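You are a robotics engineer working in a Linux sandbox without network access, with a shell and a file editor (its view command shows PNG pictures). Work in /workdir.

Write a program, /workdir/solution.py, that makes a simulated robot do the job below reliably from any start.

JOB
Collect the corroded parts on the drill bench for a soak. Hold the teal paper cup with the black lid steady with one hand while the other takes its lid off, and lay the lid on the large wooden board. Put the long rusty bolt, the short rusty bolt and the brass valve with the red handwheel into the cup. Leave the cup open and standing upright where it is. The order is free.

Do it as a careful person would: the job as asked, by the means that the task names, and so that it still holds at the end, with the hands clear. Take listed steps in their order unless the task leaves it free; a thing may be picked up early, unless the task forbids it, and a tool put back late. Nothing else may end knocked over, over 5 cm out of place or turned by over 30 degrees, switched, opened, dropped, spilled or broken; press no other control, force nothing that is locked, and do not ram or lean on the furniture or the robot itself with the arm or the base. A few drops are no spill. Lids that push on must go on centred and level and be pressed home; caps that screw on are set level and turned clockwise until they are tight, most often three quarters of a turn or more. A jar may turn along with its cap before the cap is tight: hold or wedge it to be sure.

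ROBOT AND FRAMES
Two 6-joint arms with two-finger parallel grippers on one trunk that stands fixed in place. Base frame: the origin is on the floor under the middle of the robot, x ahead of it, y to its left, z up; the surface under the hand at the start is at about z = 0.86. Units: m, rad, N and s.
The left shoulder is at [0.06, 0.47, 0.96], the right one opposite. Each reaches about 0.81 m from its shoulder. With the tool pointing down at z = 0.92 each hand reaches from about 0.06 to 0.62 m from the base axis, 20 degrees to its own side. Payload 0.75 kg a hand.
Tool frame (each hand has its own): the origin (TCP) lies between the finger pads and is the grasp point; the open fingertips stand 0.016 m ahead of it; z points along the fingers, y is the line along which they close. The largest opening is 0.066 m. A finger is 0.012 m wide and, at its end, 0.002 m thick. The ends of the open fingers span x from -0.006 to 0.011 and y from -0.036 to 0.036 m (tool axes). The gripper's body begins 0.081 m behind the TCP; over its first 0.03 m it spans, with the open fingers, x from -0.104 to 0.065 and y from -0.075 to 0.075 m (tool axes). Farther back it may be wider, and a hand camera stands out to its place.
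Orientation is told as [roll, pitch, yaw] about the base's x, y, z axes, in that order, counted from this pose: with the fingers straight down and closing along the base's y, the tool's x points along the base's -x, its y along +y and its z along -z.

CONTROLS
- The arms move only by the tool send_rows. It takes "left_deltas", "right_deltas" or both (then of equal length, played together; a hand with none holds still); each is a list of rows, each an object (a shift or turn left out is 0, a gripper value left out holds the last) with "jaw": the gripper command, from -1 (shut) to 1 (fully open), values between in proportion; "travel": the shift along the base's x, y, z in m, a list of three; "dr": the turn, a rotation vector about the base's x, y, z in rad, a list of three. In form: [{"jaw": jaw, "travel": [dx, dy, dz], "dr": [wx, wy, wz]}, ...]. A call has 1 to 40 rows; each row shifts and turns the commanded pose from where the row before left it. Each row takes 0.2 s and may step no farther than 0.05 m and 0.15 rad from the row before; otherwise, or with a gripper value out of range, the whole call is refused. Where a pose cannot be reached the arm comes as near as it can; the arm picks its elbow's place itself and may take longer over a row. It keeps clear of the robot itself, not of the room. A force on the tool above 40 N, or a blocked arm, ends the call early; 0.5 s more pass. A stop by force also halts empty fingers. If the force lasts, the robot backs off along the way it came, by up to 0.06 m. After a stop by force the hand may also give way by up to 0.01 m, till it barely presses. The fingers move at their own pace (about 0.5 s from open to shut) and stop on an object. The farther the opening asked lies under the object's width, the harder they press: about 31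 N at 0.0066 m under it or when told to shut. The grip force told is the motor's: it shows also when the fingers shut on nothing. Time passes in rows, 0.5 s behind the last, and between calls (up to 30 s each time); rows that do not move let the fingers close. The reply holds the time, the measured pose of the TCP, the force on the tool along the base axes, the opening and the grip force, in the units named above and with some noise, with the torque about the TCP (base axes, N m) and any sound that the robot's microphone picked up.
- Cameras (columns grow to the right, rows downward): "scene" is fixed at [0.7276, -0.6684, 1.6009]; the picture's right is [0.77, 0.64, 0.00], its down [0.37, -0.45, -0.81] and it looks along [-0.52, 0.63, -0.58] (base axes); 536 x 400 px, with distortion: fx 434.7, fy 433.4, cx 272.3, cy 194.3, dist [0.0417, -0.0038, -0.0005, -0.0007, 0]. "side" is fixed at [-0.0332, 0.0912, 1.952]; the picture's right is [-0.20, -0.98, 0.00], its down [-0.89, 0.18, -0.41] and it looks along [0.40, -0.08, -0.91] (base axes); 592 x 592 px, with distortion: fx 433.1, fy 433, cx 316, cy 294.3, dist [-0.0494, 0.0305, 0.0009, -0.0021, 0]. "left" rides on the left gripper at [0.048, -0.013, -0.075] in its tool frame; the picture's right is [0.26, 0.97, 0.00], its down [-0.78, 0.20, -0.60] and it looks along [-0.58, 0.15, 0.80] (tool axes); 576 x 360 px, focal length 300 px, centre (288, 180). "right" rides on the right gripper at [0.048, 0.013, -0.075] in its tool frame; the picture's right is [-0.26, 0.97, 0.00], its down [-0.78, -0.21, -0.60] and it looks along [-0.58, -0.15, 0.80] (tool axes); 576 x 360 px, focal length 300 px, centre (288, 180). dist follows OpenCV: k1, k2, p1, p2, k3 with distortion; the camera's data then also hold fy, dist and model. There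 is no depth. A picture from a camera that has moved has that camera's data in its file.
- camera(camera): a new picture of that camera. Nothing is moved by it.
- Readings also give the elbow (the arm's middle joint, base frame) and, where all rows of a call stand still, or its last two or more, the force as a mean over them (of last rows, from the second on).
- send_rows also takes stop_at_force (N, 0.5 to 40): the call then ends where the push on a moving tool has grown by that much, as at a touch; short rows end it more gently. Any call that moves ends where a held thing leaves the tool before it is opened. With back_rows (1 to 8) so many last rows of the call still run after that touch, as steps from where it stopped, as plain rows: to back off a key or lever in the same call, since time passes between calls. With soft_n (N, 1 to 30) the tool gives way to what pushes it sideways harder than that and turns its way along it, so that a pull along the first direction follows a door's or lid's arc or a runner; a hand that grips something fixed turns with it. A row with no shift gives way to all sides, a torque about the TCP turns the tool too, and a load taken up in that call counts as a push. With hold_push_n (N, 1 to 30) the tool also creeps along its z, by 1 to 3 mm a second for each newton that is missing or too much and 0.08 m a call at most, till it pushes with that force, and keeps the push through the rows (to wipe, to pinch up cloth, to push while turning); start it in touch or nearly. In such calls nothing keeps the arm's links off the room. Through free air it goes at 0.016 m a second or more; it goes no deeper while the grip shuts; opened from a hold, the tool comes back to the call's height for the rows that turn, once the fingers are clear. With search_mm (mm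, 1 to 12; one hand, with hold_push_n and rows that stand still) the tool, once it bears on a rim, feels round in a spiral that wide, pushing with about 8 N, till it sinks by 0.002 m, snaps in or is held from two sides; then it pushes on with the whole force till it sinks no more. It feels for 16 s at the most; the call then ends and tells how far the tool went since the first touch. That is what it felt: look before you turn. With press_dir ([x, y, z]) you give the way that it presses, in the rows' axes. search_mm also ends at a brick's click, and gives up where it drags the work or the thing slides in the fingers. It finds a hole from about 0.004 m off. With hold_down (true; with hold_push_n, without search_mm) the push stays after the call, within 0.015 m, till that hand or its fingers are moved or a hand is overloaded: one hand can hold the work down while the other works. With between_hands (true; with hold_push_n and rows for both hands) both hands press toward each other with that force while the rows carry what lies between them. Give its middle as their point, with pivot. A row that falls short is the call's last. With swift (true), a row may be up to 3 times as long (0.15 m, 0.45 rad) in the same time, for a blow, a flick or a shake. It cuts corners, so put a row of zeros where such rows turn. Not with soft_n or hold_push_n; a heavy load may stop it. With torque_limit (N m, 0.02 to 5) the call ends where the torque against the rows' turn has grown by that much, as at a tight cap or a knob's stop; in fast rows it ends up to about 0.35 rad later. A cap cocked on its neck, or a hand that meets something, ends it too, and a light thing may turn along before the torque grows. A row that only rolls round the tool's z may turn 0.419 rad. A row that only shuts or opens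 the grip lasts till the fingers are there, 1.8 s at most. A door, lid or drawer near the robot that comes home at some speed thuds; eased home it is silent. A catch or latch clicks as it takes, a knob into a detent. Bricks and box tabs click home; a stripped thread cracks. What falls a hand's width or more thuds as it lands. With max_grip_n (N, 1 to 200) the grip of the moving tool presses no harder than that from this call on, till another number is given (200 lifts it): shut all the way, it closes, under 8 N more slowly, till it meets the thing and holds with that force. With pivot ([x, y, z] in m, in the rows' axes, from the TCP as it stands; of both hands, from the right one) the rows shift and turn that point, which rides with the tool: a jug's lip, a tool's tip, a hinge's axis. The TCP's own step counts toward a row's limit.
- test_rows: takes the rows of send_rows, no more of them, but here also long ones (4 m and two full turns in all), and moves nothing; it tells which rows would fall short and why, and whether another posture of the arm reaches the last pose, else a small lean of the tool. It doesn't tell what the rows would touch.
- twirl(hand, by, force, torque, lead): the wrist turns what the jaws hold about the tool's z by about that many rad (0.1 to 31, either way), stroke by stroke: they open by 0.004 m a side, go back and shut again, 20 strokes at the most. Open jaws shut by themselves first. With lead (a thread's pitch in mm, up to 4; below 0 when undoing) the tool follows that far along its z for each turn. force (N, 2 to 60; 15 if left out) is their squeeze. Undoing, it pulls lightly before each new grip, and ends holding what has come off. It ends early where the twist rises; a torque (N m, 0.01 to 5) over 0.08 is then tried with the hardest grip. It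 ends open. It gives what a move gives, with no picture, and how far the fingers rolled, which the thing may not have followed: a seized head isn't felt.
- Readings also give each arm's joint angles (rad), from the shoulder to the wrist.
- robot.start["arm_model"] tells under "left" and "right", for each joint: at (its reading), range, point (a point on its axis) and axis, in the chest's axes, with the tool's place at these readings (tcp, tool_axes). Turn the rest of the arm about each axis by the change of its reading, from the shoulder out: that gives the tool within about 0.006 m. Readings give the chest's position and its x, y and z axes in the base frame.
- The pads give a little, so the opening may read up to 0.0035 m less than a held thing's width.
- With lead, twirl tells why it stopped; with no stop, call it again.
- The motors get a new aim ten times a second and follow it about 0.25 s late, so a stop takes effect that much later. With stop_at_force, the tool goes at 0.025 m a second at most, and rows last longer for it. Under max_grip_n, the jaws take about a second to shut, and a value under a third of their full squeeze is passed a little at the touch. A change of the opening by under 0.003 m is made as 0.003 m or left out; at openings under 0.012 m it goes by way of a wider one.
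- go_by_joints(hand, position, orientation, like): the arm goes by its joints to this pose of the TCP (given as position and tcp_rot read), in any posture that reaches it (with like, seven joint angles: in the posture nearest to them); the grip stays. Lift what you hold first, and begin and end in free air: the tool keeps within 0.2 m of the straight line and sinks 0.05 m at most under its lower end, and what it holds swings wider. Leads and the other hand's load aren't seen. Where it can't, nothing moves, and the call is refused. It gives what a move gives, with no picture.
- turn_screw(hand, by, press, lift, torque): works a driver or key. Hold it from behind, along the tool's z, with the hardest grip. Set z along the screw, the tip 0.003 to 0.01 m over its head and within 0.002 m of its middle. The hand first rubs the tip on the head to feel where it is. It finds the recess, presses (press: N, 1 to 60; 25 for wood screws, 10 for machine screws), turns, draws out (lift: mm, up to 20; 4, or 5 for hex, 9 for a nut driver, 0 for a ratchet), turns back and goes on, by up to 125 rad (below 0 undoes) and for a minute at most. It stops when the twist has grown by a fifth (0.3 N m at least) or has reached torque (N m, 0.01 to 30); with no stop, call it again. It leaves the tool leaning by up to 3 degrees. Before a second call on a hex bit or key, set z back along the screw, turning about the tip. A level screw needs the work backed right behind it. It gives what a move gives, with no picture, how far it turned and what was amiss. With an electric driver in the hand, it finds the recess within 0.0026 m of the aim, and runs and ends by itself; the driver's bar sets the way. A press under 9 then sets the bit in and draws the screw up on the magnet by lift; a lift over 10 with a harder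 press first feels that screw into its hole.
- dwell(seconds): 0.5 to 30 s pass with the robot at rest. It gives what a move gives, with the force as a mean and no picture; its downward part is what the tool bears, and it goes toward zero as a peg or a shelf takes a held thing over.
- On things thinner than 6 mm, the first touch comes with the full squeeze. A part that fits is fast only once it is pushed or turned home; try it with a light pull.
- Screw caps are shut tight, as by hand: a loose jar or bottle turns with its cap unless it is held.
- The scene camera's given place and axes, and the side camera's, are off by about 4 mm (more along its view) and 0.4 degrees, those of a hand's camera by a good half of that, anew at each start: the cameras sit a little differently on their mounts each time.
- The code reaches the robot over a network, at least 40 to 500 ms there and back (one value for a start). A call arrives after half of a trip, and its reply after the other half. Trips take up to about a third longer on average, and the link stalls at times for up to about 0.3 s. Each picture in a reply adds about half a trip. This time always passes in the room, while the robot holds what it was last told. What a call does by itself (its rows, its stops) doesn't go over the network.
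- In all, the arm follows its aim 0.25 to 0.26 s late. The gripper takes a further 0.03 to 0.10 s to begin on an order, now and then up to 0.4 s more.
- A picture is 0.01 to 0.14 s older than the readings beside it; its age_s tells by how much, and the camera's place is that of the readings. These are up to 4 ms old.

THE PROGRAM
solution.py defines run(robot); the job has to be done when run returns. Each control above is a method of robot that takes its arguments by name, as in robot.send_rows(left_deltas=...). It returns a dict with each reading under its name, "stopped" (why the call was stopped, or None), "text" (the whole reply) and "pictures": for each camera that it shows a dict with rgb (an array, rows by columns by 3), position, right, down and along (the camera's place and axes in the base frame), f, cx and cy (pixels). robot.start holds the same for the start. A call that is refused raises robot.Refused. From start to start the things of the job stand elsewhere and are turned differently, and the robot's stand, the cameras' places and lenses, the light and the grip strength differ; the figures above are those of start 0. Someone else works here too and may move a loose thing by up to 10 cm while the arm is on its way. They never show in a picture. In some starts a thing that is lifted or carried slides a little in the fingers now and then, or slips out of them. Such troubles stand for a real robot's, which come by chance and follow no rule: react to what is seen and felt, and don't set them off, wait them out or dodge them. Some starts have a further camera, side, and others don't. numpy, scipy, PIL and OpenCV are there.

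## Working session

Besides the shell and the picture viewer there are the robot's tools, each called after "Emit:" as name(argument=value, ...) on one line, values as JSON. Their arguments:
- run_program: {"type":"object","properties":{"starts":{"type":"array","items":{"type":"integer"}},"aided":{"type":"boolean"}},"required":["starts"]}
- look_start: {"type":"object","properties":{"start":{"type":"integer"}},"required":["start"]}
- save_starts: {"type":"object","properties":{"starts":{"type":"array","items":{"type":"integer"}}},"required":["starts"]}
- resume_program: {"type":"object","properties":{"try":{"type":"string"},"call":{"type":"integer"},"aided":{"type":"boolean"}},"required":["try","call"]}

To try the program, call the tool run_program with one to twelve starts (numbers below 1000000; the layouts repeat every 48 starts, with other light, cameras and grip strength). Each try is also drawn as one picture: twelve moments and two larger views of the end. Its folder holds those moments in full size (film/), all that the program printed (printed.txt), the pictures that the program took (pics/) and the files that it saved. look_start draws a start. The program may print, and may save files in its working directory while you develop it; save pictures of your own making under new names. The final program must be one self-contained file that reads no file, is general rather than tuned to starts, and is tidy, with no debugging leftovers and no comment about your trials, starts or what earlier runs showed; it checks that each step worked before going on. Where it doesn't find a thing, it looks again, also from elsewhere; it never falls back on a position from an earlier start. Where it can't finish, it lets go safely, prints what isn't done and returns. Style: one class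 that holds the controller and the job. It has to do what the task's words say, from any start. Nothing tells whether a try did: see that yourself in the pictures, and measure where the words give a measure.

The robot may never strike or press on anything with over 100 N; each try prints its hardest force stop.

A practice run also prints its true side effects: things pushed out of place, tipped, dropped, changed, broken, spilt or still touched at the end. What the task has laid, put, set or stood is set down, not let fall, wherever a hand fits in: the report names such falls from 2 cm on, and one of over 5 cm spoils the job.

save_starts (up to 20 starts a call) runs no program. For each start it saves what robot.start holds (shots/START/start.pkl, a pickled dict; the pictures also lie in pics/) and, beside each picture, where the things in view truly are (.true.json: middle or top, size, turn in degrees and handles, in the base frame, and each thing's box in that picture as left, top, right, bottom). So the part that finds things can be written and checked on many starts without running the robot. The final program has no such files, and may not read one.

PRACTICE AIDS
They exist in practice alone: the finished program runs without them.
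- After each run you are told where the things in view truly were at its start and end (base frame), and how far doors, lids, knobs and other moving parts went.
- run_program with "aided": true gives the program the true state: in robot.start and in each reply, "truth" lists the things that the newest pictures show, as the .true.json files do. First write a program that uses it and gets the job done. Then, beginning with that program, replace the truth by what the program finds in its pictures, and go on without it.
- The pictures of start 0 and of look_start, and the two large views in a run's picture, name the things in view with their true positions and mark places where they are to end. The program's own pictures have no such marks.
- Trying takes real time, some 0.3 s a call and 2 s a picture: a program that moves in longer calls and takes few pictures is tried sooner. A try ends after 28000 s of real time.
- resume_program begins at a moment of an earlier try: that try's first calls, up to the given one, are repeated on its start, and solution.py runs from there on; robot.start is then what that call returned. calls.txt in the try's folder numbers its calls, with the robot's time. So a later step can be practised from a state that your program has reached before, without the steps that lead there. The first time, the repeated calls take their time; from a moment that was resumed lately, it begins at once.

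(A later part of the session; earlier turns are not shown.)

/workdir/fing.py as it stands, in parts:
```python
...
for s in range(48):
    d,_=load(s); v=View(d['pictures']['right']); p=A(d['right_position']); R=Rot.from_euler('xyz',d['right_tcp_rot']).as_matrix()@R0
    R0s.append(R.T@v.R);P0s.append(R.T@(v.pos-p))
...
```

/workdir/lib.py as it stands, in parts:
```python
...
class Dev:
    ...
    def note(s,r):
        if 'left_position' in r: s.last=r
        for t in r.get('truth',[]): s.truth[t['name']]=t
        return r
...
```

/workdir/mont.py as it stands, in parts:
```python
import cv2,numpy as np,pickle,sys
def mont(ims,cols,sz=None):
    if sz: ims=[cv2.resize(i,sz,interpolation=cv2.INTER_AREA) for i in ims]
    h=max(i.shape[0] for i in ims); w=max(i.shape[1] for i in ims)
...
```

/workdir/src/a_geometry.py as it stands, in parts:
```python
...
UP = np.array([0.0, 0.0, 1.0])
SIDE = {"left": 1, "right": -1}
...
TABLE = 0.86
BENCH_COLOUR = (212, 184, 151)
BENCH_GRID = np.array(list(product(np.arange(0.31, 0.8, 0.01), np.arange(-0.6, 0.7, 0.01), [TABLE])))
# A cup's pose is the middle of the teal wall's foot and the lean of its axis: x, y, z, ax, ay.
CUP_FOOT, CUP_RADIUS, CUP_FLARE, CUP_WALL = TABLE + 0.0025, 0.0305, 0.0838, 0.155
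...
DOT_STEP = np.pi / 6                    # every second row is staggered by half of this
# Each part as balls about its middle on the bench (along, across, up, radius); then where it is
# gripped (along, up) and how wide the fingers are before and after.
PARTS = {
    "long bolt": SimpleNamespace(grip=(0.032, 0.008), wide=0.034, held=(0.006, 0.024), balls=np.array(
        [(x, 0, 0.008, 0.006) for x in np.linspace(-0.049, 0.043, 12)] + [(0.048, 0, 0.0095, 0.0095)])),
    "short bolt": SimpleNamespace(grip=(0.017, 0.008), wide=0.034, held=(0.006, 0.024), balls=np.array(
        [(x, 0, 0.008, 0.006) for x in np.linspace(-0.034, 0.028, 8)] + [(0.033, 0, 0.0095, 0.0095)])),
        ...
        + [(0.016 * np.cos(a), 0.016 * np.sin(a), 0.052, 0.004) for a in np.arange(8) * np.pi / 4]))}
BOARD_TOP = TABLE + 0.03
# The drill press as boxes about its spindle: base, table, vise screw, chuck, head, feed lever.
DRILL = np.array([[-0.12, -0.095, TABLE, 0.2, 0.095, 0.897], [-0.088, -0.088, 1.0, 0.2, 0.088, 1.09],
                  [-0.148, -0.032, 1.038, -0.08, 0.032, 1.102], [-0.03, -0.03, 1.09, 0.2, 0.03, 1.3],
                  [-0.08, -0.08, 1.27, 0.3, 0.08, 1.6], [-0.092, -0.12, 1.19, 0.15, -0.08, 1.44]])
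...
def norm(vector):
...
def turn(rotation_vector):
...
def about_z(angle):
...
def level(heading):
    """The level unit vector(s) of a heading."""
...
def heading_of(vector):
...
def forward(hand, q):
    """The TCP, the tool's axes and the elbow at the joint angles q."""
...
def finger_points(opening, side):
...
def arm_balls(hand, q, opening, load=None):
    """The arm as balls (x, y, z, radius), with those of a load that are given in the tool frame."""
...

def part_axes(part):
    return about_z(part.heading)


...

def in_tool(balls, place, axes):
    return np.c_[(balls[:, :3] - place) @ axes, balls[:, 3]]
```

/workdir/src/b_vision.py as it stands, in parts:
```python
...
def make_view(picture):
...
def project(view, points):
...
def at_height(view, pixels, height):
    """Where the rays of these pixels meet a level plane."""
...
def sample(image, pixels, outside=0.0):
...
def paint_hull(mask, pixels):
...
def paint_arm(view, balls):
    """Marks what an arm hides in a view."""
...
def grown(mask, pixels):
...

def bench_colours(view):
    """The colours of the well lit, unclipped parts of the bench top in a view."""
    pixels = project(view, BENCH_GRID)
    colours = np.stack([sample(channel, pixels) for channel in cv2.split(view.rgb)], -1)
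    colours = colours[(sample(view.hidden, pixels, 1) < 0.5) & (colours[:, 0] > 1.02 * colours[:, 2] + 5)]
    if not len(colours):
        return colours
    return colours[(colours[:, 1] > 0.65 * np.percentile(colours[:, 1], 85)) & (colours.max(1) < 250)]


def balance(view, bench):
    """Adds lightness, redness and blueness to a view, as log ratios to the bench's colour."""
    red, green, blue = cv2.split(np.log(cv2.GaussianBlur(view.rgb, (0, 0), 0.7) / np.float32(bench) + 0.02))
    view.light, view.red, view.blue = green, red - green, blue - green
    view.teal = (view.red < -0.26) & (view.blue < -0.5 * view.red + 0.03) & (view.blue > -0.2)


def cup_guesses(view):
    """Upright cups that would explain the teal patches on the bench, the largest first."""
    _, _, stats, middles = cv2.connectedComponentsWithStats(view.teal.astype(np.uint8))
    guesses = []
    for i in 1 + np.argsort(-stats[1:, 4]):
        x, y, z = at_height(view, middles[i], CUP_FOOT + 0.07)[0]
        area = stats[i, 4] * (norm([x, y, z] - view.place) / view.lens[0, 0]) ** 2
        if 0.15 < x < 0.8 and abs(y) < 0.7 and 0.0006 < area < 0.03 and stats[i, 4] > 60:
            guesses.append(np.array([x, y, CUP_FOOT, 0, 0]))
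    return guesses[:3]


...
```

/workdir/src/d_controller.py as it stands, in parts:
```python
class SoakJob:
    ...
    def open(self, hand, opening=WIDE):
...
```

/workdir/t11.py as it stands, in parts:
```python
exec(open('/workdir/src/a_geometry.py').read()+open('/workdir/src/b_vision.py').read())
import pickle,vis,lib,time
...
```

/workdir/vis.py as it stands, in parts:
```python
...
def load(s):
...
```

View /workdir/view/scene_sat.png

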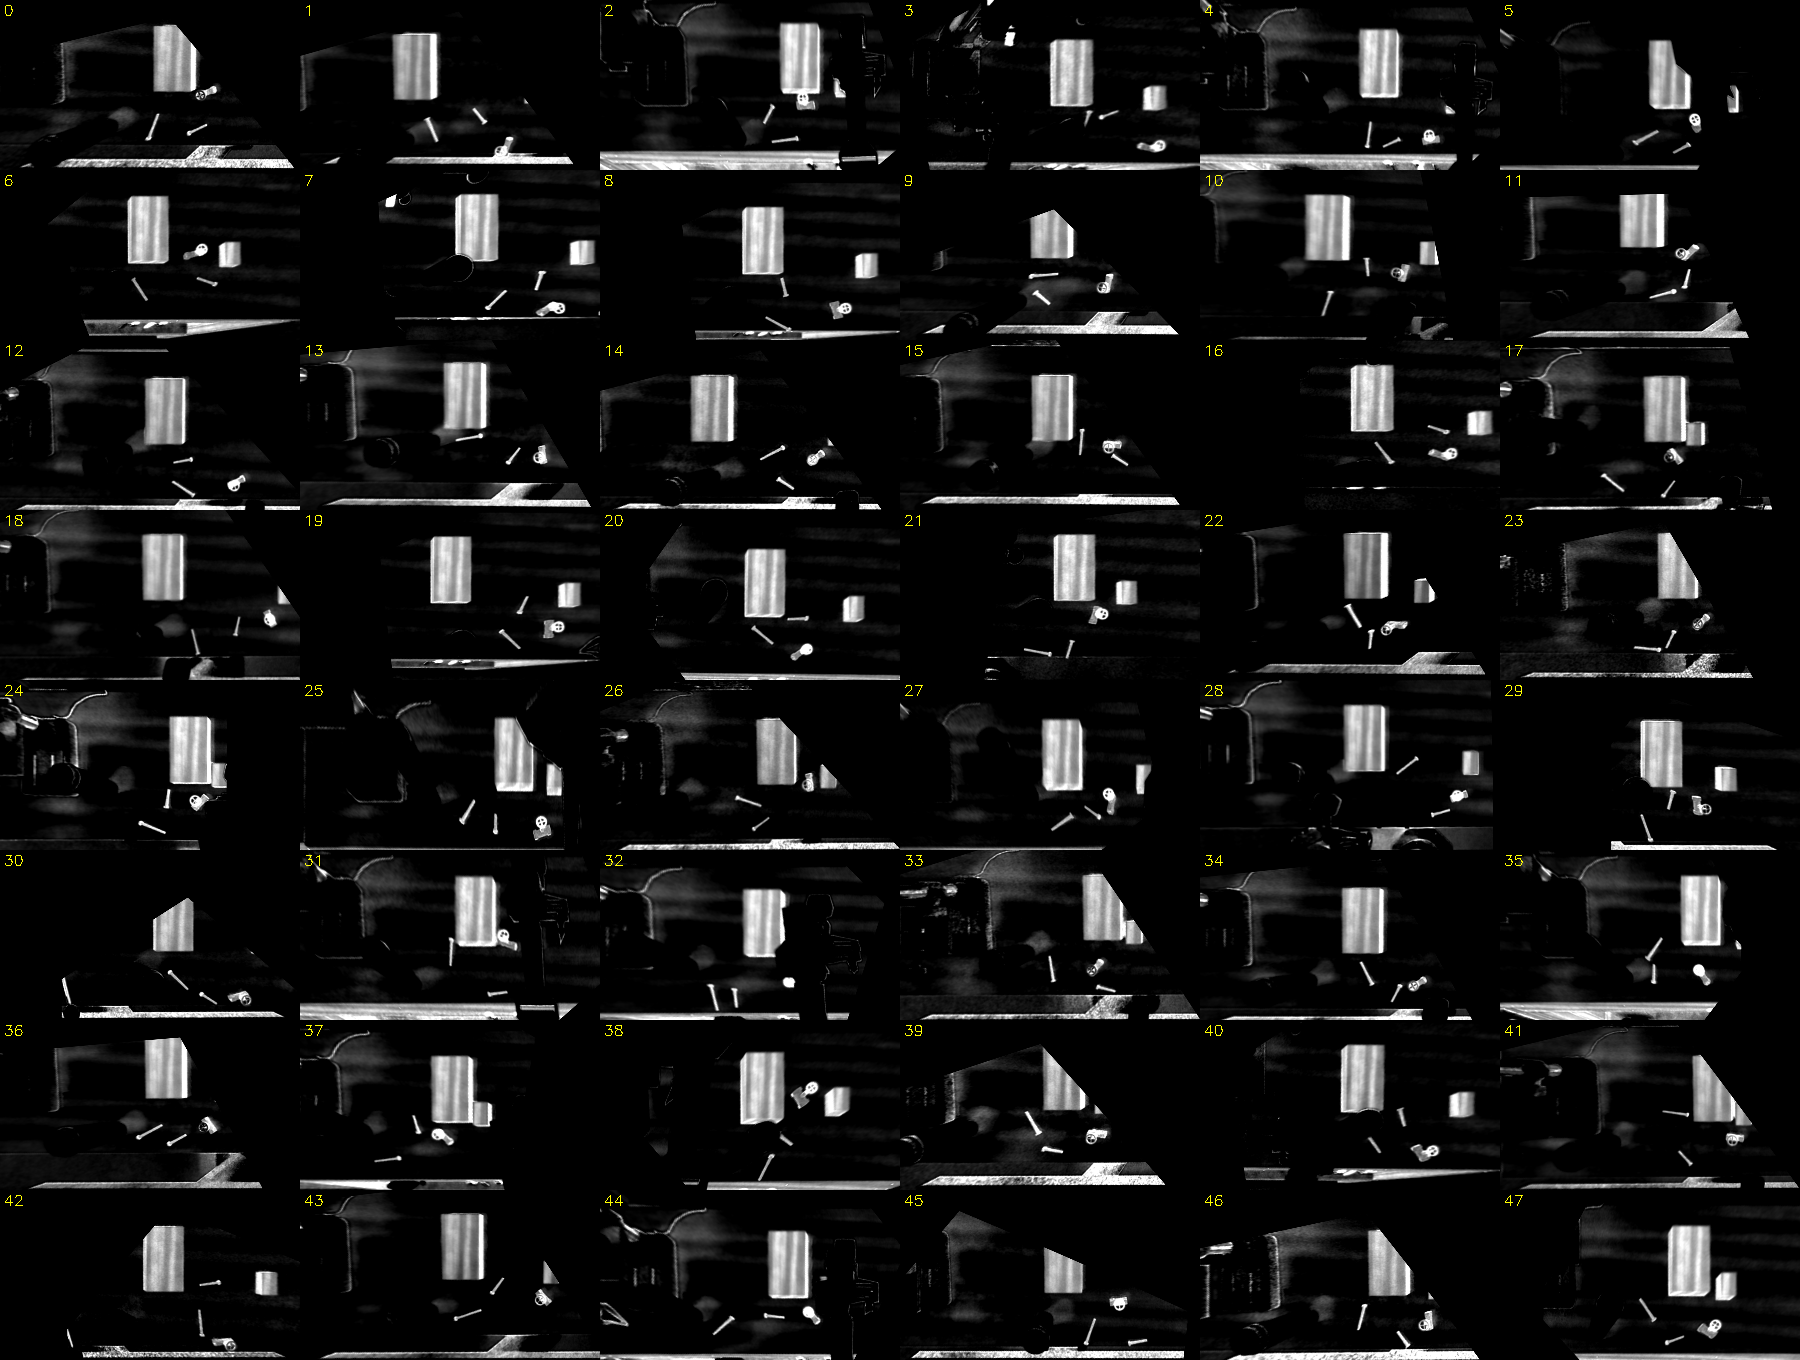

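View /workdir/view/left_rgb.png

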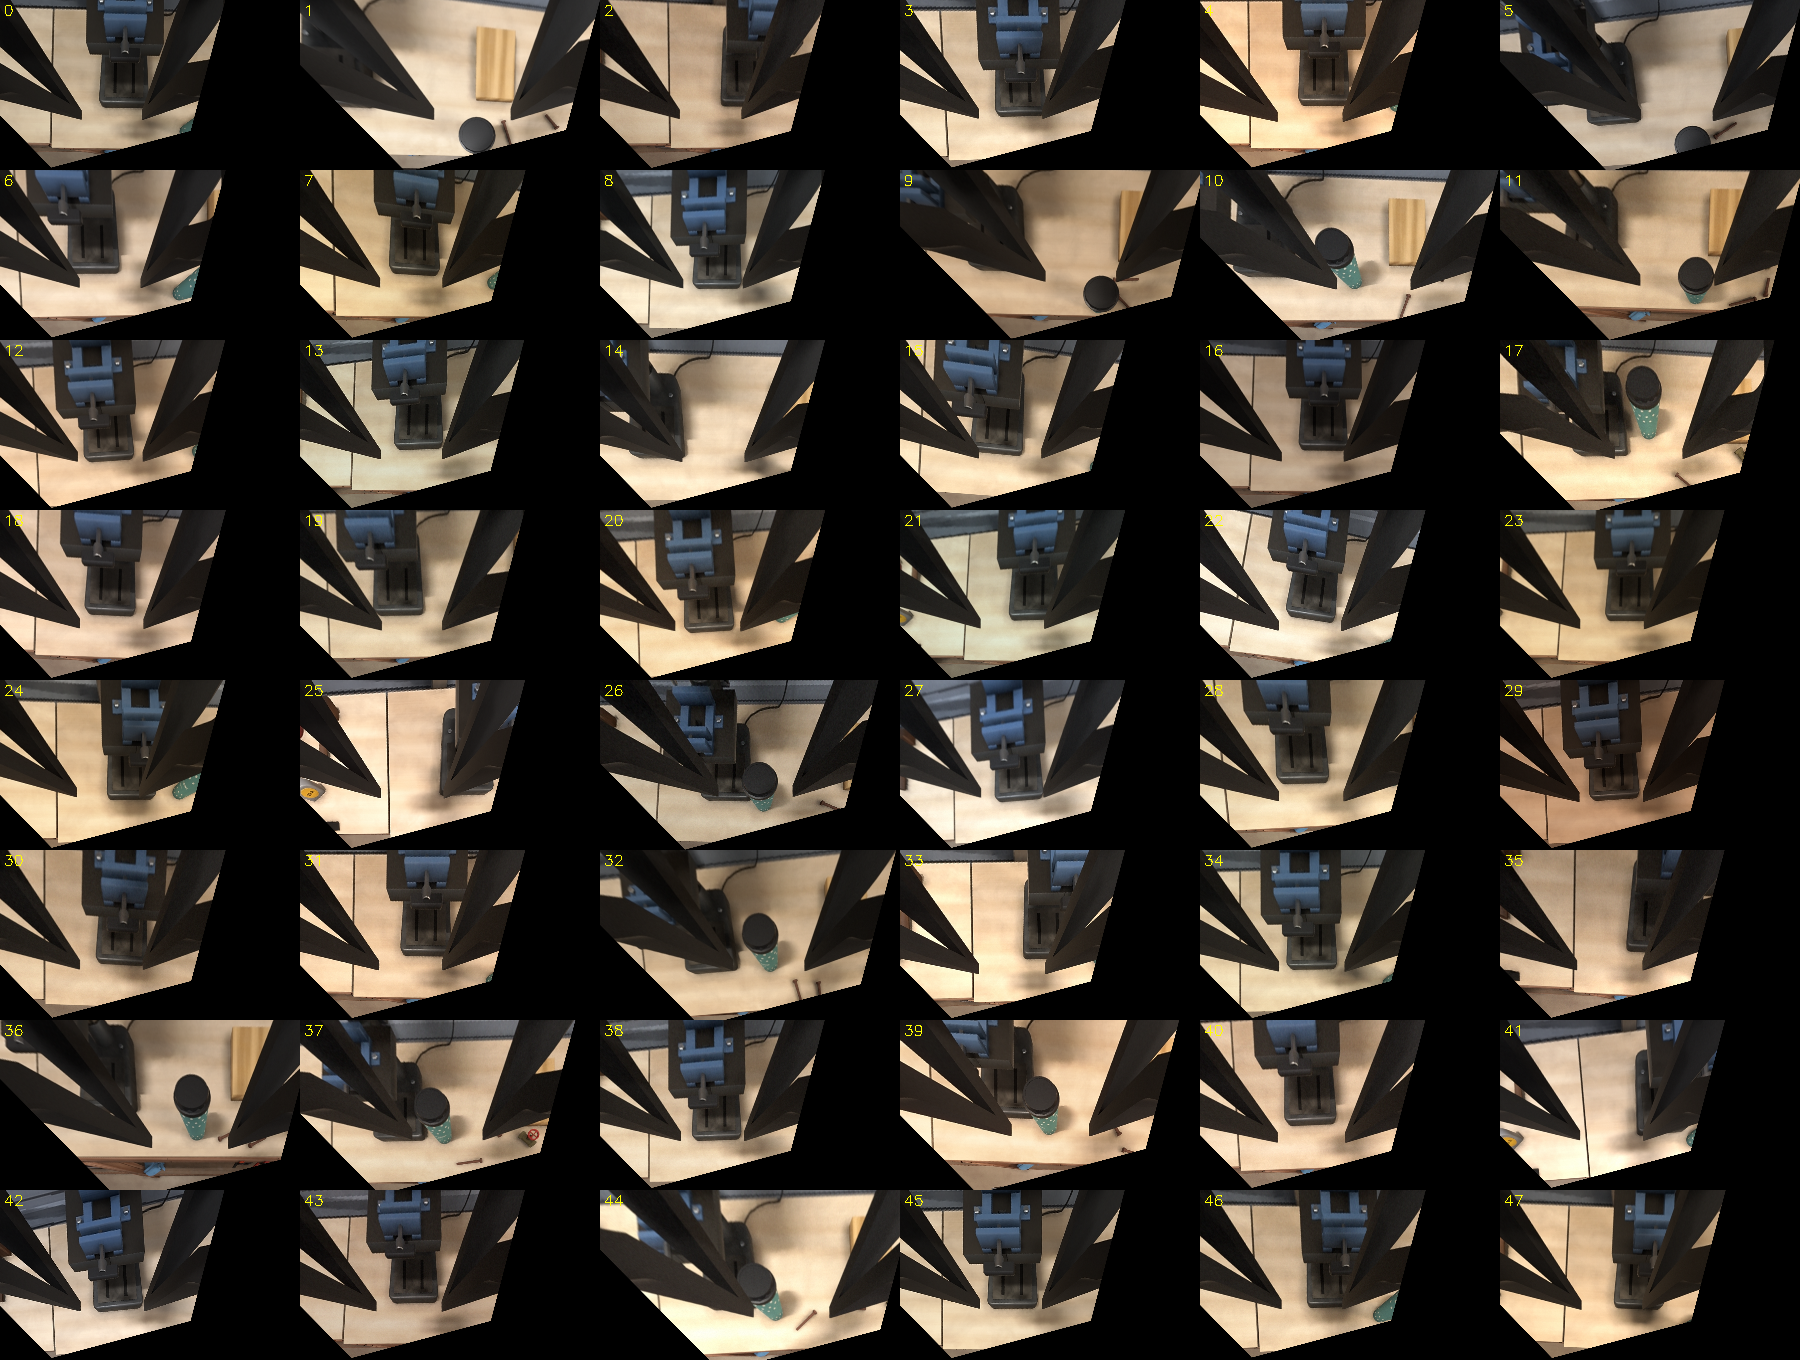

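```bash
cd /workdir; python - <<'E'
from dv import *
print({(tuple(np.round(vis.load(s)[0]['left_position'],2)),tuple(np.round(vis.load(s)[0]['right_position'],2)),tuple(np.round(vis.load(s)[0]['left_elbow'],2))) for s in range(48)})
s=open('src/b_vision.py').read()
old=s[s.index('def bench_colours'):s.index('def cup_guesses')]
new='''def bench_colours(view):
    """The colours of the well lit parts of the bench top in a view."""
    pixels = project(view, MAP[27:150:3, 25:-1:3].reshape(-1, 3))
    colours = np.stack([sample(channel, pixels) for channel in cv2.split(view.rgb)], -1)
    colours = colours[(sample(view.hidden, pixels, 1) < 0.5) & (colours[:, 0] > 1.02 * colours[:, 2] + 5)]
    return colours[colours[:, 1] > 0.65 * np.percentile(colours[:, 1], 85)] if len(colours) else colours


def balance(view, bench):
    """Adds masks of colours to a view; they go by log ratios to the bench's colour."""
    red, light, blue = cv2.split(np.log(cv2.GaussianBlur(view.rgb, (0, 0), 0.7) / np.float32(bench) + 0.02))
    red, blue = red - light, blue - light
    warmth, hue = red - blue, red + blue
    view.light, view.red, view.blue = light, red, blue
    view.teal = (red < -0.26) & (blue < -0.5 * red + 0.03) & (blue > -0.2)
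    view.bench = (warmth < 0.15) & (light > -0.7) & ((warmth > -0.17) | (light > -0.1)) & ~view.teal
    view.wood = (warmth > 0.17) & (hue < 0.2) & ~view.teal
    view.grey = (warmth < 0.05) & ~view.bench & ~view.teal
    view.rust = (warmth > 0.12) & (light < -0.45) & (hue > 0.03) & (red < 0.5)
    view.brass = (warmth > 0.1) & (light < -0.35) & (hue < 0.03) & ~view.teal
    view.wheel = (red > 0.45) & (hue > 0.4)


'''
open('src/b_vision.py','w').write(s.replace(old,new))
s=open('src/a_geometry.py').read()
s=s.replace('''BENCH_GRID = np.array(list(product(np.arange(0.31, 0.8, 0.01), np.arange(-0.6, 0.7, 0.01), [TABLE])))
''','''CELL = 0.004                            # the step of the bench's map
MAP = np.stack(np.broadcast_arrays(np.arange(0.2, 0.88, CELL)[:, None], np.arange(-0.7, 1.0, CELL), TABLE), -1)
''').replace("MAP[27:150:3, 25:-1:3]","X")
old=s[s.index('def part_axes'):s.index('def in_tool')]
s=s.replace(old,'''def part_pose(part):
    """The origin and axes of a part that rests on its support, rolled about its length."""
    balls, axes = PARTS[part.name].balls, about_z(part.heading) @ turn([part.roll, 0, 0])
    return np.r_[part.place, part.support - (balls[:, :3] @ axes[2] - balls[:, 3]).min()], axes


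def part_balls(part):
    (origin, axes), balls = part_pose(part), PARTS[part.name].balls
    return np.c_[origin + balls[:, :3] @ axes.T, balls[:, 3]]


''')
old=s[s.index('# Each part as balls'):s.index('BOARD_TOP')]
s=s.replace(old,'''# Each part as balls about the middle of its axis; how far from that it is gripped; the opening to
# take it with; the openings at which it is held; the rolls about its axis at which it can rest.
PARTS = {
    "long bolt": SimpleNamespace(grip=0.032, wide=0.034, held=(0.006, 0.024), rolls=[0], balls=np.array(
        [(x, 0, 0, 0.006) for x in np.linspace(-0.049, 0.043, 16)] + [(0.047, 0, 0.001, 0.0095)])),
    "short bolt": SimpleNamespace(grip=0.017, wide=0.034, held=(0.006, 0.024), rolls=[0], balls=np.array(
        [(x, 0, 0, 0.006) for x in np.linspace(-0.034, 0.028, 11)] + [(0.032, 0, 0.001, 0.0095)])),
    "valve": SimpleNamespace(grip=0.026, wide=0.052, held=(0.018, 0.046), rolls=[0, 1.44, np.pi], balls=np.array(
        [(x, 0, 0, r) for x, r in ((-0.022, 0.0155), (-0.008, 0.013), (0.008, 0.013), (0.022, 0.0155))]
        + [(0, 0, 0.017, 0.011)] + [(0.0175 * np.cos(a), 0.0175 * np.sin(a), 0.038, 0.003)
                                    for a in np.arange(16) * np.pi / 8]))}
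''')
open('src/a_geometry.py','w').write(s)
E
sed -i 's/MAP\[27:150:3, 25:-1:3\]/MAP[27:150:3, 25:350:3]/' src/b_vision.py
cat > src/c_things.py <<'E'
def on_map(view, mask, height):
    """A view's mask as it falls on the bench's map at a height; hidden cells are left out."""
    pixels = project(view, MAP + (height - TABLE) * UP).astype(np.float32)
    steep = view.place[2] - height > 0.4 * norm(MAP[..., :2] - view.place[:2])
    return steep & (cv2.remap((mask & (view.hidden == 0)).astype(np.uint8), pixels, None, cv2.INTER_NEAREST) > 0)


def wood_evidence(view):
    """For each cell of the map: 1 if the view shows a piece of wood on it, -1 if bare bench, else 0."""
    wood = on_map(view, view.wood, TABLE + 0.003) & on_map(view, view.wood, BOARD_TOP)
    return 1.0 * wood - (on_map(view, view.bench, TABLE) | on_map(view, view.bench, BOARD_TOP))


def distances(mask):
    """How far each cell of the map lies inside a mask (m)."""
    return CELL * cv2.distanceTransform(np.pad(mask, 1, "edge").astype(np.uint8), cv2.DIST_L2, 5)[1:-1, 1:-1]


def map_value(field, points):
    cells = np.clip(np.round((points[..., :2] - MAP[0, 0, :2]) / CELL).astype(int), 0, np.array(field.shape) - 1)
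    return field[cells[..., 0], cells[..., 1]]


def find_drill(views):
    """The place of the drill's spindle, from the dark front of its base and the bare bench about it."""
    bare = np.any([on_map(view, view.bench, z) for view in views for z in (TABLE, BOARD_TOP)], axis=0)
    dark = np.any([on_map(view, view.grey, BOARD_TOP) for view in views], axis=0) & ~bare
    (near, right), (_, left) = np.round(DRILL[0].reshape(2, 3)[:, :2] / CELL).astype(int)
    base = np.pad(np.ones((-near + 12, left - right - 2), np.float32), ((6, 0), (6, 6)))
    inside, outside, filled = (cv2.filter2D(image.astype(np.float32), -1, kernel / kernel.sum(),
                                            anchor=(left + 5, 5 - near), borderType=cv2.BORDER_CONSTANT)
                               for image, kernel in ((bare, base), (bare, 1 - base), (dark, base)))
    score = np.where((MAP[..., 0] > 0.45) & (MAP[..., 0] < 0.68), 0.3 * filled + outside - 5 * inside, -1)
    best = np.unravel_index(score.argmax(), score.shape)
    return MAP[best][:2] if score[best] > 0.4 and filled[best] > 0.3 else None


def cover(view, balls, pixels):
    """How much of each pixel the balls cover."""
    radii = balls[:, 3] * view.lens[0, 0] / np.maximum((balls[:, :3] - view.place) @ view.axes[:, 2], 0.02)
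    offsets = pixels[:, None] - project(view, balls[:, :3])
    return np.clip(radii + 0.5 - np.sqrt(np.einsum("ijk,ijk->ij", offsets, offsets)), 0, 1)


def fit_part(view, guesses, colours):
    """Moves the best of the guessed parts till its outline covers the most of its colours."""
    middle = np.r_[guesses[0].place, guesses[0].support + 0.015]
    scale = view.lens[0, 0] / ((middle - view.place) @ view.axes[:, 2])
    steps = np.arange(-0.11 * scale, 0.11 * scale, max(1, round(0.0015 * scale)))
    pixels = np.round(project(view, middle) + np.stack(np.meshgrid(steps, steps), -1).reshape(-1, 2))
    reach = np.vstack([part_balls(guess) for guess in guesses]) + [0, 0, 0, 0.018]
    pixels = pixels[cover(view, reach[::1 + len(reach) // 60], pixels).max(1) > 0]
    free = view.hidden == 0
    match = np.stack([sample(colour & free, pixels) for colour in colours], -1)
    other = sample((view.bench | view.wood) & free, pixels) * (1 - match.max(1))
    wheel = PARTS[guesses[0].name].balls[:, 2] > 0.03

    def rate(part):
        covered = cover(view, part_balls(part), pixels)
        rim = covered[:, wheel].max(1, initial=0)
        body = covered[:, ~wheel].max(1) * (1 - rim)
        part.area = (body + rim).sum() + 1e-6
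        part.found = body @ match.max(1) + rim @ match[:, -1]
        part.missed = body @ other + rim @ (1 - match[:, -1])
        part.beside = (1 - body - rim) @ match.max(1)
        part.score = part.found - part.missed
        return part

    def refine(part):
        for step in (0.006, 0.003, 0.0015, 0.0007):
            for _ in range(6):
                along = step * level(part.heading)[:2]
                moves = [(sign * way, sign * angle) for sign in (1, -1)
                         for way, angle in ((along, 0), (along[::-1] * [-1, 1], 0), (0 * along, step / 0.03))]
                best = max((rate(SimpleNamespace(**{**vars(part), "place": part.place + way,
                                                    "heading": part.heading + angle})) for way, angle in moves),
                           key=lambda moved: moved.score)
                if best.score <= part.score:
                    break
                part = best
        return part

    part = max(map(refine, sorted(map(rate, guesses), key=lambda part: -part.score)[:3]), key=lambda part: part.score)
    ring = cover(view, part_balls(part) + [0, 0, 0, 0.01], pixels).max(1) - cover(view, part_balls(part), pixels).max(1)
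    part.clear = ring @ other / (ring.sum() + 1e-6)
    part.scale = scale
    return part


def patches(view, mask, least, most):
    """The pixels of each patch of a mask that lies on the bench and is of about this area (m2)."""
    count, labels = cv2.connectedComponents(grown(mask & (view.hidden == 0), 1).astype(np.uint8))
    for i in np.flatnonzero(np.bincount(labels[mask], minlength=count) > 8):
        pixels = np.argwhere((labels == i) & mask)[:, ::-1]
        middle = at_height(view, pixels.mean(0), TABLE + 0.02)[0]
        area = len(pixels) * ((middle - view.place) @ view.axes[:, 2] / view.lens[0, 0]) ** 2
        steep = view.place[2] - TABLE > 0.45 * norm(middle - view.place) and (middle - view.place) @ view.axes[:, 2] > 0
        if i and steep and least < area < most and 0.22 < middle[0] < 0.8 and abs(middle[1]) < 0.68:
            yield pixels


def find_parts(view, support=TABLE):
    """The bolts and valves that a view shows; for a bolt that is partly hidden, both that it may be."""
    def guess(name, place, heading, roll=0.0):
        return SimpleNamespace(name=name, place=place[:2], heading=heading, roll=roll, support=support)

    found = []
    for pixels in patches(view, view.rust & ~grown(view.wheel, 2), 0.0003, 0.003):
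        points = at_height(view, pixels, support + 0.008)
        along = np.linalg.svd(points - points.mean(0), full_matrices=False)[2][0]
        first, last = np.percentile((points - points.mean(0)) @ along, [1, 99])
        fits = [fit_part(view, [guess(name, points.mean(0) + along * (end - sign * half), heading_of(along) + flip)
                                for end, sign in ((first, -1), (last, 1)) for flip in (0, np.pi)], [view.rust])
                for name, half in (("long bolt", 0.054), ("short bolt", 0.039))]
        found += [fit for fit in fits if fit.score > 0.9 * max(other.score for other in fits)]
    for pixels in patches(view, view.wheel, 0.0001, 0.002):
        guesses = []
        for heading, roll in product(np.arange(12) * np.pi / 6, PARTS["valve"].rolls):
            origin, axes = part_pose(guess("valve", np.zeros(2), heading, roll))
            hub = origin + 0.038 * axes[:, 2]
            guesses.append(guess("valve", at_height(view, pixels.mean(0), hub[2])[0] - hub, heading, roll))
        found.append(fit_part(view, guesses, [view.brass, view.wheel]))
    return found


E
cat > dv.py <<'E'
import glob
exec(''.join(open(f).read() for f in sorted(glob.glob('/workdir/src/[a-c]_*.py'))))
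import pickle,vis,lib,time,json
from mont import mont
np.set_printoptions(precision=4,suppress=True,linewidth=200)
A=np.array
def hide_own(v,c,q,op):
    p,R,_=forward(c,q)
    for sd in (1,-1): paint_hull(v.hidden,project(v,p+finger_points(op,sd)@R.T))
def sview(d,c):
    v=make_view(d['pictures'][c])
    for h in SIDE:
        q=lib.q6(h,d[h+'_joint angles'])
        if h==c: hide_own(v,c,q,.066); v.hand=c
        else: paint_arm(v,arm_balls(h,q,.066))
    v.hidden=grown(v.hidden,5).astype(np.uint8)
    b=bench_colours(v); u=b[b.max(1)<250]; u=np.median(u if len(u)>20 else b,0)
    balance(v,u*np.median(b[:,1])/u[1]); return v
NAMES={'long bolt':'long rusty bolt','short bolt':'short rusty bolt','valve':'tarnished brass valve'}
def truth(s):
    d={}
    for f in glob.glob(f'/workdir/shots/{s}/pics/*.true.json'):
        for t in json.load(open(f))['things']: d[t['name']]=t
    return d
E
cat > t15.py <<'E'
from dv import *
import sys
for s in range(48):
    d,_=vis.load(s); tr=truth(s); V={c:sview(d,c) for c in ('scene','side','left')}
    dr=find_drill([V['scene'],V['left']]); T=tr.get('drill press table',{}).get('centre')
    out=f'{s} drill {None if dr is None else (((dr-T[:2])*1000).round() if T else dr)}'
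    for c in ('scene',):
        t0=time.time(); F=find_parts(V[c]); out+=f' t{time.time()-t0:.1f}'
        for f in F:
            t=tr[NAMES[f.name]]; e=norm(f.place-t['centre'][:2]); a=(np.degrees(f.heading)-t['yaw'])%360-180
            if f.name=='valve': a=(a+90)%180-90
            out+=f' | {f.name[0]} {e*1000:.0f}mm {a:.0f}d r{f.roll:.0f} f{f.found/f.area:.2f} m{f.missed/f.area:.2f} b{f.beside/f.area:.2f} c{f.clear:.2f}'
    print(out)
E
python t15.py
```

```text
{((np.float64(0.3), np.float64(0.47), np.float64(1.16)), (np.float64(0.29), np.float64(-0.21), np.float64(1.21)), (np.float64(0.02), np.float64(0.47), np.float64(1.26))), ((np.float64(0.3), np.float64(0.18), np.float64(1.21)), (np.float64(0.3), np.float64(-0.47), np.float64(1.16)), (np.float64(0.15), np.float64(0.37), np.float64(1.24))), ((np.float64(0.3), np.float64(0.47), np.float64(1.16)), (np.float64(0.3), np.float64(-0.47), np.float64(1.16)), (np.float64(0.02), np.float64(0.47), np.float64(1.26))), ((np.float64(0.3), np.float64(0.29), np.float64(1.21)), (np.float64(0.3), np.float64(-0.47), np.float64(1.16)), (np.float64(0.09), np.float64(0.45), np.float64(1.26))), ((np.float64(0.29), np.float64(0.2), np.float64(1.21)), (np.float64(0.3), np.float64(-0.47), np.float64(1.16)), (np.float64(0.13), np.float64(0.39), np.float64(1.25))), ((np.float64(0.3), np.float64(0.47), np.float64(1.16)), (np.float64(0.3), np.float64(-0.19), np.float64(1.21)), (np.float64(0.02), np.float64(0.47), np.float64(1.26))), ((np.float64(0.29), np.float64(0.3), np.float64(1.23)), (np.float64(0.3), np.float64(-0.47), np.float64(1.16)), (np.float64(0.09), np.float64(0.45), np.float64(1.26))), ((np.float64(0.25), np.float64(0.15), np.float64(1.21)), (np.float64(0.3), np.float64(-0.47), np.float64(1.16)), (np.float64(0.13), np.float64(0.36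), np.float64(1.24))), ((np.float64(0.29), np.float64(0.2), np.float64(1.21)), (np.float64(0.3), np.float64(-0.47), np.float64(1.16)), (np.float64(0.12), np.float64(0.39), np.float64(1.25))), ((np.float64(0.3), np.float64(0.47), np.float64(1.16)), (np.float64(0.28), np.float64(-0.22), np.float64(1.21)), (np.float64(0.02), np.float64(0.47), np.float64(1.26))), ((np.float64(0.3), np.float64(0.47), np.float64(1.16)), (np.float64(0.29), np.float64(-0.2), np.float64(1.21)), (np.float64(0.02), np.float64(0.47), np.float64(1.26))), ((np.float64(0.27), np.float64(0.23), np.float64(1.21)), (np.float64(0.3), np.float64(-0.47), np.float64(1.16)), (np.float64(0.1), np.float64(0.42), np.float64(1.26))), ((np.float64(0.3), np.float64(0.47), np.float64(1.16)), (np.float64(0.28), np.float64(-0.21), np.float64(1.21)), (np.float64(0.02), np.float64(0.47), np.float64(1.26))), ((np.float64(0.3), np.float64(0.47), np.float64(1.16)), (np.float64(0.25), np.float64(-0.15), np.float64(1.21)), (np.float64(0.02), np.float64(0.47), np.float64(1.26))), ((np.float64(0.3), np.float64(0.47), np.float64(1.16)), (np.float64(0.29), np.float64(-0.3), np.float64(1.21)), (np.float64(0.02), np.float64(0.47), np.float64(1.26))), ((np.float64(0.3), np.float64(0.47), np.float64(1.16)), (np.float64(0.27), np.float64(-0.24), np.float64(1.21)), (np.float64(0.02), np.float64(0.47), np.float64(1.26))), ((np.float64(0.29), np.float64(0.21), np.float64(1.21)), (np.float64(0.3), np.float64(-0.47), np.float64(1.16)), (np.float64(0.12), np.float64(0.4), np.float64(1.25))), ((np.float64(0.28), np.float64(0.31), np.float64(1.21)), (np.float64(0.3), np.float64(-0.47), np.float64(1.16)), (np.float64(0.07), np.float64(0.47), np.float64(1.27))), ((np.float64(0.3), np.float64(0.19), np.float64(1.21)), (np.float64(0.3), np.float64(-0.47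), np.float64(1.16)), (np.float64(0.14), np.float64(0.38), np.float64(1.24))), ((np.float64(0.3), np.float64(0.47), np.float64(1.16)), (np.float64(0.3), np.float64(-0.2), np.float64(1.21)), (np.float64(0.02), np.float64(0.47), np.float64(1.26))), ((np.float64(0.28), np.float64(0.31), np.float64(1.21)), (np.float64(0.3), np.float64(-0.47), np.float64(1.16)), (np.float64(0.07), np.float64(0.46), np.float64(1.27))), ((np.float64(0.3), np.float64(0.47), np.float64(1.16)), (np.float64(0.31), np.float64(-0.28), np.float64(1.21)), (np.float64(0.02), np.float64(0.47), np.float64(1.26)))}
0 drill [-6.  5.] t1.1 | l 12mm -1d r0 f0.87 m0.12 b0.03 c0.98 | s 13mm 1d r0 f0.90 m0.09 b0.06 c0.97
1 drill [0.604 0.7  ] t1.3 | s 629mm 70d r0 f0.56 m0.01 b0.06 c0.44 | l 16mm 2d r0 f0.91 m0.07 b0.11 c0.93 | s 15mm 0d r0 f0.95 m0.03 b0.09 c0.89 | v 11mm 9d r0 f0.76 m0.17 b0.45 c0.61
2 drill [2. 5.] t2.1 | s 4mm 2d r0 f0.89 m0.08 b0.05 c0.97 | l 3mm 1d r0 f0.84 m0.16 b0.03 c0.99 | l 437mm -162d r0 f0.48 m0.05 b0.42 c0.25 | s 514mm 135d r0 f0.55 m0.01 b0.56 c0.20 | v 4mm -1d r0 f0.88 m0.06 b0.82 c0.61 | v 257mm 22d r1 f0.48 m0.24 b0.65 c0.57 | v 273mm -8d r1 f0.45 m0.30 b0.18 c0.53
3 drill [ 8. 25.] t1.9 | s 12mm -1d r0 f0.84 m0.16 b0.03 c0.99 | l 14mm -4d r0 f0.48 m0.07 b0.02 c0.58 | s 107mm -132d r0 f0.65 m0.10 b0.03 c0.69 | l 688mm 177d r0 f0.42 m0.16 b0.41 c0.21 | s 742mm 50d r0 f0.43 m0.17 b0.40 c0.22 | l 615mm -75d r0 f0.97 m0.01 b1.04 c0.38 | v 13mm 3d r0 f0.70 m0.25 b0.05 c0.80 | v 718mm 54d r3 f0.49 m0.08 b0.21 c0.30
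4 drill [  2. -11.] t1.0 | l 20mm -1d r0 f0.88 m0.11 b0.05 c0.97 | s 18mm 1d r0 f0.81 m0.19 b0.01 c0.99 | v 219mm -16d r1 f0.36 m0.32 b0.54 c0.60 | v 17mm 1d r0 f0.73 m0.14 b0.07 c0.65
5 drill [-12. -21.] t0.2 | l 24mm -2d r0 f0.96 m0.02 b0.10 c0.90
6 drill [10. 17.] t2.2 | s 123mm 117d r0 f0.94 m0.06 b0.40 c0.80 | s 6mm 1d r0 f0.84 m0.14 b0.03 c0.98 | l 6mm 0d r0 f0.84 m0.14 b0.02 c0.91 | v 7mm 2d r0 f0.86 m0.09 b0.16 c0.82 | v 335mm -9d r0 f0.28 m0.28 b0.10 c0.49 | v 368mm -1d r0 f0.30 m0.19 b0.23 c0.33 | v 391mm -9d r1 f0.22 m0.11 b0.26 c0.45
7 drill [ 6. 41.] t2.3 | s 12mm -3d r0 f0.84 m0.15 b0.03 c0.98 | l 77mm -41d r0 f0.53 m0.32 b0.39 c0.97 | l 10mm 0d r0 f0.84 m0.15 b0.01 c0.99 | v 11mm -1d r0 f0.85 m0.12 b0.30 c0.77 | v 164mm -32d r3 f0.06 m0.93 b0.52 c0.94 | v 262mm -32d r3 f0.14 m0.82 b0.68 c0.95 | v 761mm 17d r3 f0.57 m0.04 b0.18 c0.40
8 drill [ -4. -21.] t2.2 | s 323mm -8d r0 f0.91 m0.09 b0.28 c0.86 | s 3mm 2d r0 f0.89 m0.11 b0.04 c0.98 | l 79mm -148d r0 f0.68 m0.01 b1.20 c0.42 | l 279mm 29d r0 f0.70 m0.03 b0.67 c0.42 | v 4mm 3d r0 f0.88 m0.10 b0.09 c0.76 | v 283mm 74d r0 f0.19 m0.33 b0.04 c0.83 | v 336mm 71d r0 f0.20 m0.30 b0.10 c0.77 | v 371mm 75d r0 f0.11 m0.31 b0.11 c0.75
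9 drill None t1.7 | s 460mm -123d r0 f0.45 m0.15 b0.12 c0.25 | s 12mm 4d r0 f0.90 m0.08 b0.07 c0.72 | l 11mm 1d r0 f0.94 m0.02 b0.09 c0.90 | s 235mm -129d r0 f0.60 m0.38 b0.74 c0.63
10 drill [0.592 0.668] t1.6 | l 3mm 1d r0 f0.80 m0.20 b0.01 c1.00 | s 2mm 0d r0 f0.89 m0.08 b0.06 c0.94 | s 142mm 80d r0 f0.55 m0.40 b0.80 c0.63 | l 500mm 18d r0 f0.29 m0.01 b0.03 c0.39 | s 291mm -6d r0 f0.39 m0.02 b0.05 c0.47
11 drill [0.64 0.6 ] t1.8 | l 10mm -0d r0 f0.87 m0.13 b0.09 c0.87 | s 98mm 117d r0 f0.96 m0.03 b0.23 c0.79 | s 9mm -2d r0 f0.88 m0.07 b0.06 c0.95 | l 318mm -11d r0 f0.73 m0.22 b0.75 c0.52 | s 286mm -75d r0 f0.78 m0.19 b1.01 c0.53
12 drill [64. 15.] t0.8 | l 6mm -2d r0 f0.86 m0.09 b0.05 c0.93 | s 8mm -1d r0 f0.83 m0.16 b0.02 c0.98 | v 9mm 4d r0 f0.69 m0.18 b0.11 c0.71
13 drill [  6. 315.] t1.1 | l 11mm -1d r0 f0.93 m0.07 b0.09 c0.95 | s 8mm -1d r0 f0.92 m0.08 b0.09 c0.96 | v 9mm 2d r0 f0.77 m0.18 b0.29 c0.57
14 drill [ 4. 15.] t1.5 | s 9mm 1d r0 f0.89 m0.09 b0.05 c0.95 | l 9mm -1d r0 f0.86 m0.13 b0.04 c0.98 | s 148mm 163d r0 f0.51 m0.43 b0.89 c0.66 | v 8mm -3d r0 f0.41 m0.32 b0.01 c0.80
15 drill [68. -3.] t1.1 | l 568mm -83d r0 f0.76 m0.24 b0.38 c0.54 | s 689mm 33d r0 f0.82 m0.18 b0.63 c0.49 | l 12mm 1d r0 f0.89 m0.10 b0.04 c0.98 | s 11mm 2d r0 f0.88 m0.08 b0.22 c0.87 | v 13mm -1d r0 f0.64 m0.22 b0.19 c0.62
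16 drill [-18.   5.] t0.7 | l 380mm -36d r0 f0.75 m0.24 b0.26 c0.87 | s 138mm -71d r0 f0.88 m0.12 b0.49 c0.78 | s 6mm 2d r0 f0.83 m0.16 b0.03 c0.99 | l 8mm 1d r0 f0.87 m0.13 b0.02 c0.99 | v 8mm 2d r0 f0.80 m0.17 b0.10 c0.79
17 drill [ 48. 247.] t0.4 | s 230mm -93d r0 f0.50 m0.43 b0.08 c0.94 | s 4mm 0d r0 f0.76 m0.23 b0.01 c0.99
18 drill [62.  3.] t0.6 | l 123mm -26d r0 f0.50 m0.08 b0.63 c0.24 | s 214mm -2d r0 f0.68 m0.11 b0.82 c0.30 | l 2mm -1d r0 f0.66 m0.20 b0.02 c0.81 | s 0mm -0d r0 f0.86 m0.14 b0.05 c0.98 | v 2mm -1d r0 f0.66 m0.17 b0.22 c0.66
19 drill [2. 1.] t2.0 | s 168mm 33d r0 f0.57 m0.43 b0.13 c0.93 | s 7mm 1d r0 f0.91 m0.08 b0.03 c0.98 | l 5mm -2d r0 f0.85 m0.14 b0.02 c0.99 | l 436mm -141d r0 f0.71 m0.03 b0.67 c0.42 | v 6mm 4d r0 f0.89 m0.08 b0.11 c0.73 | v 388mm -89d r0 f0.21 m0.28 b0.02 c0.77 | v 396mm -79d r1 f0.10 m0.16 b0.31 c0.43 | v 446mm -82d r1 f0.07 m0.14 b0.25 c0.52
20 drill [-16.  11.] t0.6 | s 15mm 0d r0 f0.87 m0.12 b0.03 c0.98 | l 10mm -2d r0 f0.83 m0.17 b0.01 c0.99 | v 11mm -0d r0 f0.79 m0.11 b0.07 c0.84
21 drill [-18. -39.] t0.7 | s 3mm -2d r0 f0.82 m0.18 b0.03 c0.99 | l 4mm 0d r0 f0.88 m0.12 b0.04 c0.98 | v 3mm 2d r0 f0.85 m0.10 b0.12 c0.77
22 drill [ 6. -5.] t0.8 | s 12mm 2d r0 f0.81 m0.16 b0.02 c0.99 | l 12mm 3d r0 f0.85 m0.10 b0.03 c0.93 | l 355mm -37d r0 f0.28 m0.05 b0.04 c0.32 | s 333mm -1d r0 f0.38 m0.07 b0.05 c0.42
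23 drill [ 70. -23.] t0.9 | l 146mm -172d r0 f0.33 m0.09 b0.15 c0.42 | l 14mm -1d r0 f0.86 m0.11 b0.05 c0.95 | s 13mm 1d r0 f0.83 m0.17 b0.13 c0.98
24 drill [ 0. 11.] t0.4 | l 3mm 1d r0 f0.90 m0.09 b0.06 c0.97 | s 5mm -2d r0 f0.90 m0.09 b0.09 c0.93
25 drill [12. -9.] t1.1 | l 7mm -2d r0 f0.91 m0.09 b0.07 c0.94 | s 6mm -1d r0 f0.96 m0.04 b0.09 c0.96 | v 5mm 8d r0 f0.46 m0.13 b0.08 c0.40
26 drill [52. -7.] t1.0 | s 8mm 1d r0 f0.76 m0.24 b0.02 c0.99 | l 6mm 1d r0 f0.80 m0.13 b0.03 c0.94 | s 255mm 68d r0 f0.58 m0.35 b0.74 c0.67 | v 8mm 4d r0 f0.50 m0.28 b0.33 c0.53
27 drill [96. -5.] t1.0 | l 6mm 2d r0 f0.89 m0.11 b0.05 c0.96 | s 9mm 1d r0 f0.85 m0.15 b0.03 c0.99 | v 9mm -4d r0 f0.90 m0.07 b0.18 c0.75
28 drill [54. 51.] t0.9 | l 301mm 161d r0 f0.47 m0.07 b1.24 c0.27 | s 99mm -13d r0 f0.46 m0.03 b1.13 c0.50 | s 255mm -19d r0 f0.20 m0.19 b1.18 c0.37 | l 4mm 0d r0 f0.82 m0.17 b0.03 c0.99 | l 306mm 142d r0 f0.41 m0.05 b0.21 c0.00 | s 135mm -24d r0 f0.54 m0.06 b0.15 c0.00 | s 3mm -0d r0 f0.88 m0.12 b0.05 c0.98 | v 3mm 1d r0 f0.66 m0.12 b0.13 c0.76
29 drill [-8. -5.] t0.7 | s 213mm -166d r0 f0.56 m0.44 b0.20 c0.86 | l 20mm 1d r0 f0.87 m0.12 b0.13 c0.97 | s 15mm -1d r0 f0.91 m0.07 b0.05 c0.96
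30 drill [16. 13.] t0.9 | s 228mm -154d r0 f0.51 m0.45 b0.78 c0.55 | s 12mm -0d r0 f0.86 m0.13 b0.03 c0.99 | l 11mm 0d r0 f0.90 m0.10 b0.04 c0.98
31 drill [-2. -3.] t1.9 | l 6mm 1d r0 f0.86 m0.11 b0.03 c0.95 | s 5mm -0d r0 f0.84 m0.16 b0.03 c0.99 | s 316mm 1d r0 f0.37 m0.02 b0.34 c0.26 | v 59mm -73d r1 f0.67 m0.25 b0.51 c0.40 | v 342mm -3d r1 f0.63 m0.36 b0.88 c0.59
32 drill [-8. 11.] t0.5 | l 3mm 2d r0 f0.79 m0.19 b0.15 c0.98 | s 5mm 1d r0 f0.88 m0.10 b0.07 c0.95
33 drill [ 62. -19.] t0.9 | l 11mm -1d r0 f0.87 m0.13 b0.04 c0.98 | s 11mm 0d r0 f0.90 m0.08 b0.29 c0.94
34 drill [56.  7.] t1.0 | l 6mm -2d r0 f0.87 m0.12 b0.04 c0.95 | s 9mm 0d r0 f0.82 m0.18 b0.03 c0.98 | l 229mm -133d r0 f0.39 m0.07 b0.93 c0.47 | s 90mm 105d r0 f0.37 m0.07 b0.77 c0.45
35 drill [18. -7.] t2.0 | l 6mm -1d r0 f0.89 m0.11 b0.05 c0.97 | s 6mm -0d r0 f0.95 m0.04 b0.20 c0.96 | v 4mm 3d r0 f0.84 m0.06 b0.34 c0.66 | v 180mm 24d r1 f0.25 m0.17 b0.15 c0.36
36 drill [0.632 0.504] t0.5 | l 9mm -0d r0 f0.90 m0.09 b0.04 c0.98 | s 7mm 0d r0 f0.93 m0.06 b0.10 c0.95
37 drill [  4. -15.] t0.7 | l 9mm 0d r0 f0.69 m0.31 b0.01 c1.00 | s 168mm 77d r0 f0.76 m0.24 b0.15 c0.95 | s 7mm -3d r0 f0.81 m0.19 b0.01 c0.98 | v 8mm -1d r0 f0.81 m0.12 b0.18 c0.74
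38 drill [-12.  -5.] t1.1 | s 250mm -48d r0 f0.97 m0.03 b0.47 c0.77 | l 154mm 79d r0 f0.44 m0.06 b0.01 c0.57 | s 13mm -4d r0 f0.59 m0.08 b0.03 c0.73 | v 17mm 2d r0 f0.89 m0.08 b0.18 c0.77
39 drill [54. -1.] t1.1 | l 365mm 71d r0 f0.29 m0.08 b0.29 c0.39 | s 446mm 36d r0 f0.34 m0.07 b0.36 c0.48 | s 5mm 2d r0 f0.95 m0.03 b0.14 c0.86 | l 5mm -2d r0 f0.96 m0.03 b0.15 c0.89
40 drill [ 6. 11.] t1.7 | s 223mm 161d r0 f0.98 m0.02 b0.51 c0.74 | s 1mm -3d r0 f0.83 m0.17 b0.02 c0.99 | l 3mm -3d r0 f0.52 m0.12 b0.01 c0.66 | l 494mm -128d r0 f0.40 m0.00 b0.01 c0.29 | l 534mm -131d r0 f0.52 m0.01 b0.07 c0.22 | s 660mm -112d r0 f0.70 m0.01 b0.09 c0.27 | v 2mm -4d r0 f0.83 m0.13 b0.09 c0.78 | v 253mm 45d r0 f0.13 m0.53 b0.07 c0.75 | v 340mm -68d r1 f0.06 m0.11 b0.12 c0.31
41 drill [64.  3.] t1.3 | s 5mm -1d r0 f0.80 m0.17 b0.01 c0.98 | l 6mm 0d r0 f0.79 m0.11 b0.02 c0.98 | s 219mm -65d r0 f0.49 m0.21 b0.73 c0.50 | v 10mm -1d r0 f0.51 m0.26 b0.08 c0.68
42 drill [ -8. -17.] t1.5 | l 251mm 92d r0 f0.53 m0.11 b1.28 c0.23 | l 175mm -179d r0 f0.41 m0.17 b0.58 c0.34 | s 278mm 86d r0 f0.54 m0.22 b0.80 c0.40 | l 127mm -103d r0 f0.67 m0.21 b1.35 c0.30 | s 206mm 88d r0 f0.89 m0.11 b0.51 c0.81 | l 8mm 1d r0 f0.83 m0.13 b0.01 c0.99 | s 10mm -1d r0 f0.87 m0.05 b0.08 c0.95
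43 drill [-10. 307.] t1.1 | l 7mm 1d r0 f0.81 m0.18 b0.02 c0.99 | s 6mm 0d r0 f0.88 m0.12 b0.05 c0.98 | v 6mm -2d r0 f0.66 m0.22 b0.07 c0.74
44 drill [-12.  -1.] t0.8 | l 10mm -0d r0 f0.80 m0.20 b0.03 c0.99 | s 207mm -134d r0 f0.86 m0.14 b0.24 c0.93 | s 11mm -1d r0 f0.89 m0.11 b0.05 c0.97 | v 27mm -8d r1 f0.08 m0.07 b0.24 c0.36
45 drill [108.  -9.] t1.1 | l 1mm 0d r0 f0.92 m0.08 b0.06 c0.95 | s 2mm 1d r0 f0.91 m0.05 b0.09 c0.90 | v 3mm -0d r0 f0.82 m0.09 b0.24 c0.60
46 drill [ 0. -9.] t1.2 | l 11mm 2d r0 f0.82 m0.18 b0.04 c0.98 | v 9mm 5d r0 f0.75 m0.18 b0.31 c0.62
47 drill [-4. -9.] t1.5 | s 285mm 70d r0 f0.57 m0.43 b0.02 c0.98 | s 8mm -1d r0 f0.84 m0.16 b0.01 c0.99 | l 7mm 2d r0 f0.81 m0.18 b0.01 c1.00 | v 9mm 2d r0 f0.87 m0.10 b0.08 c0.77
```

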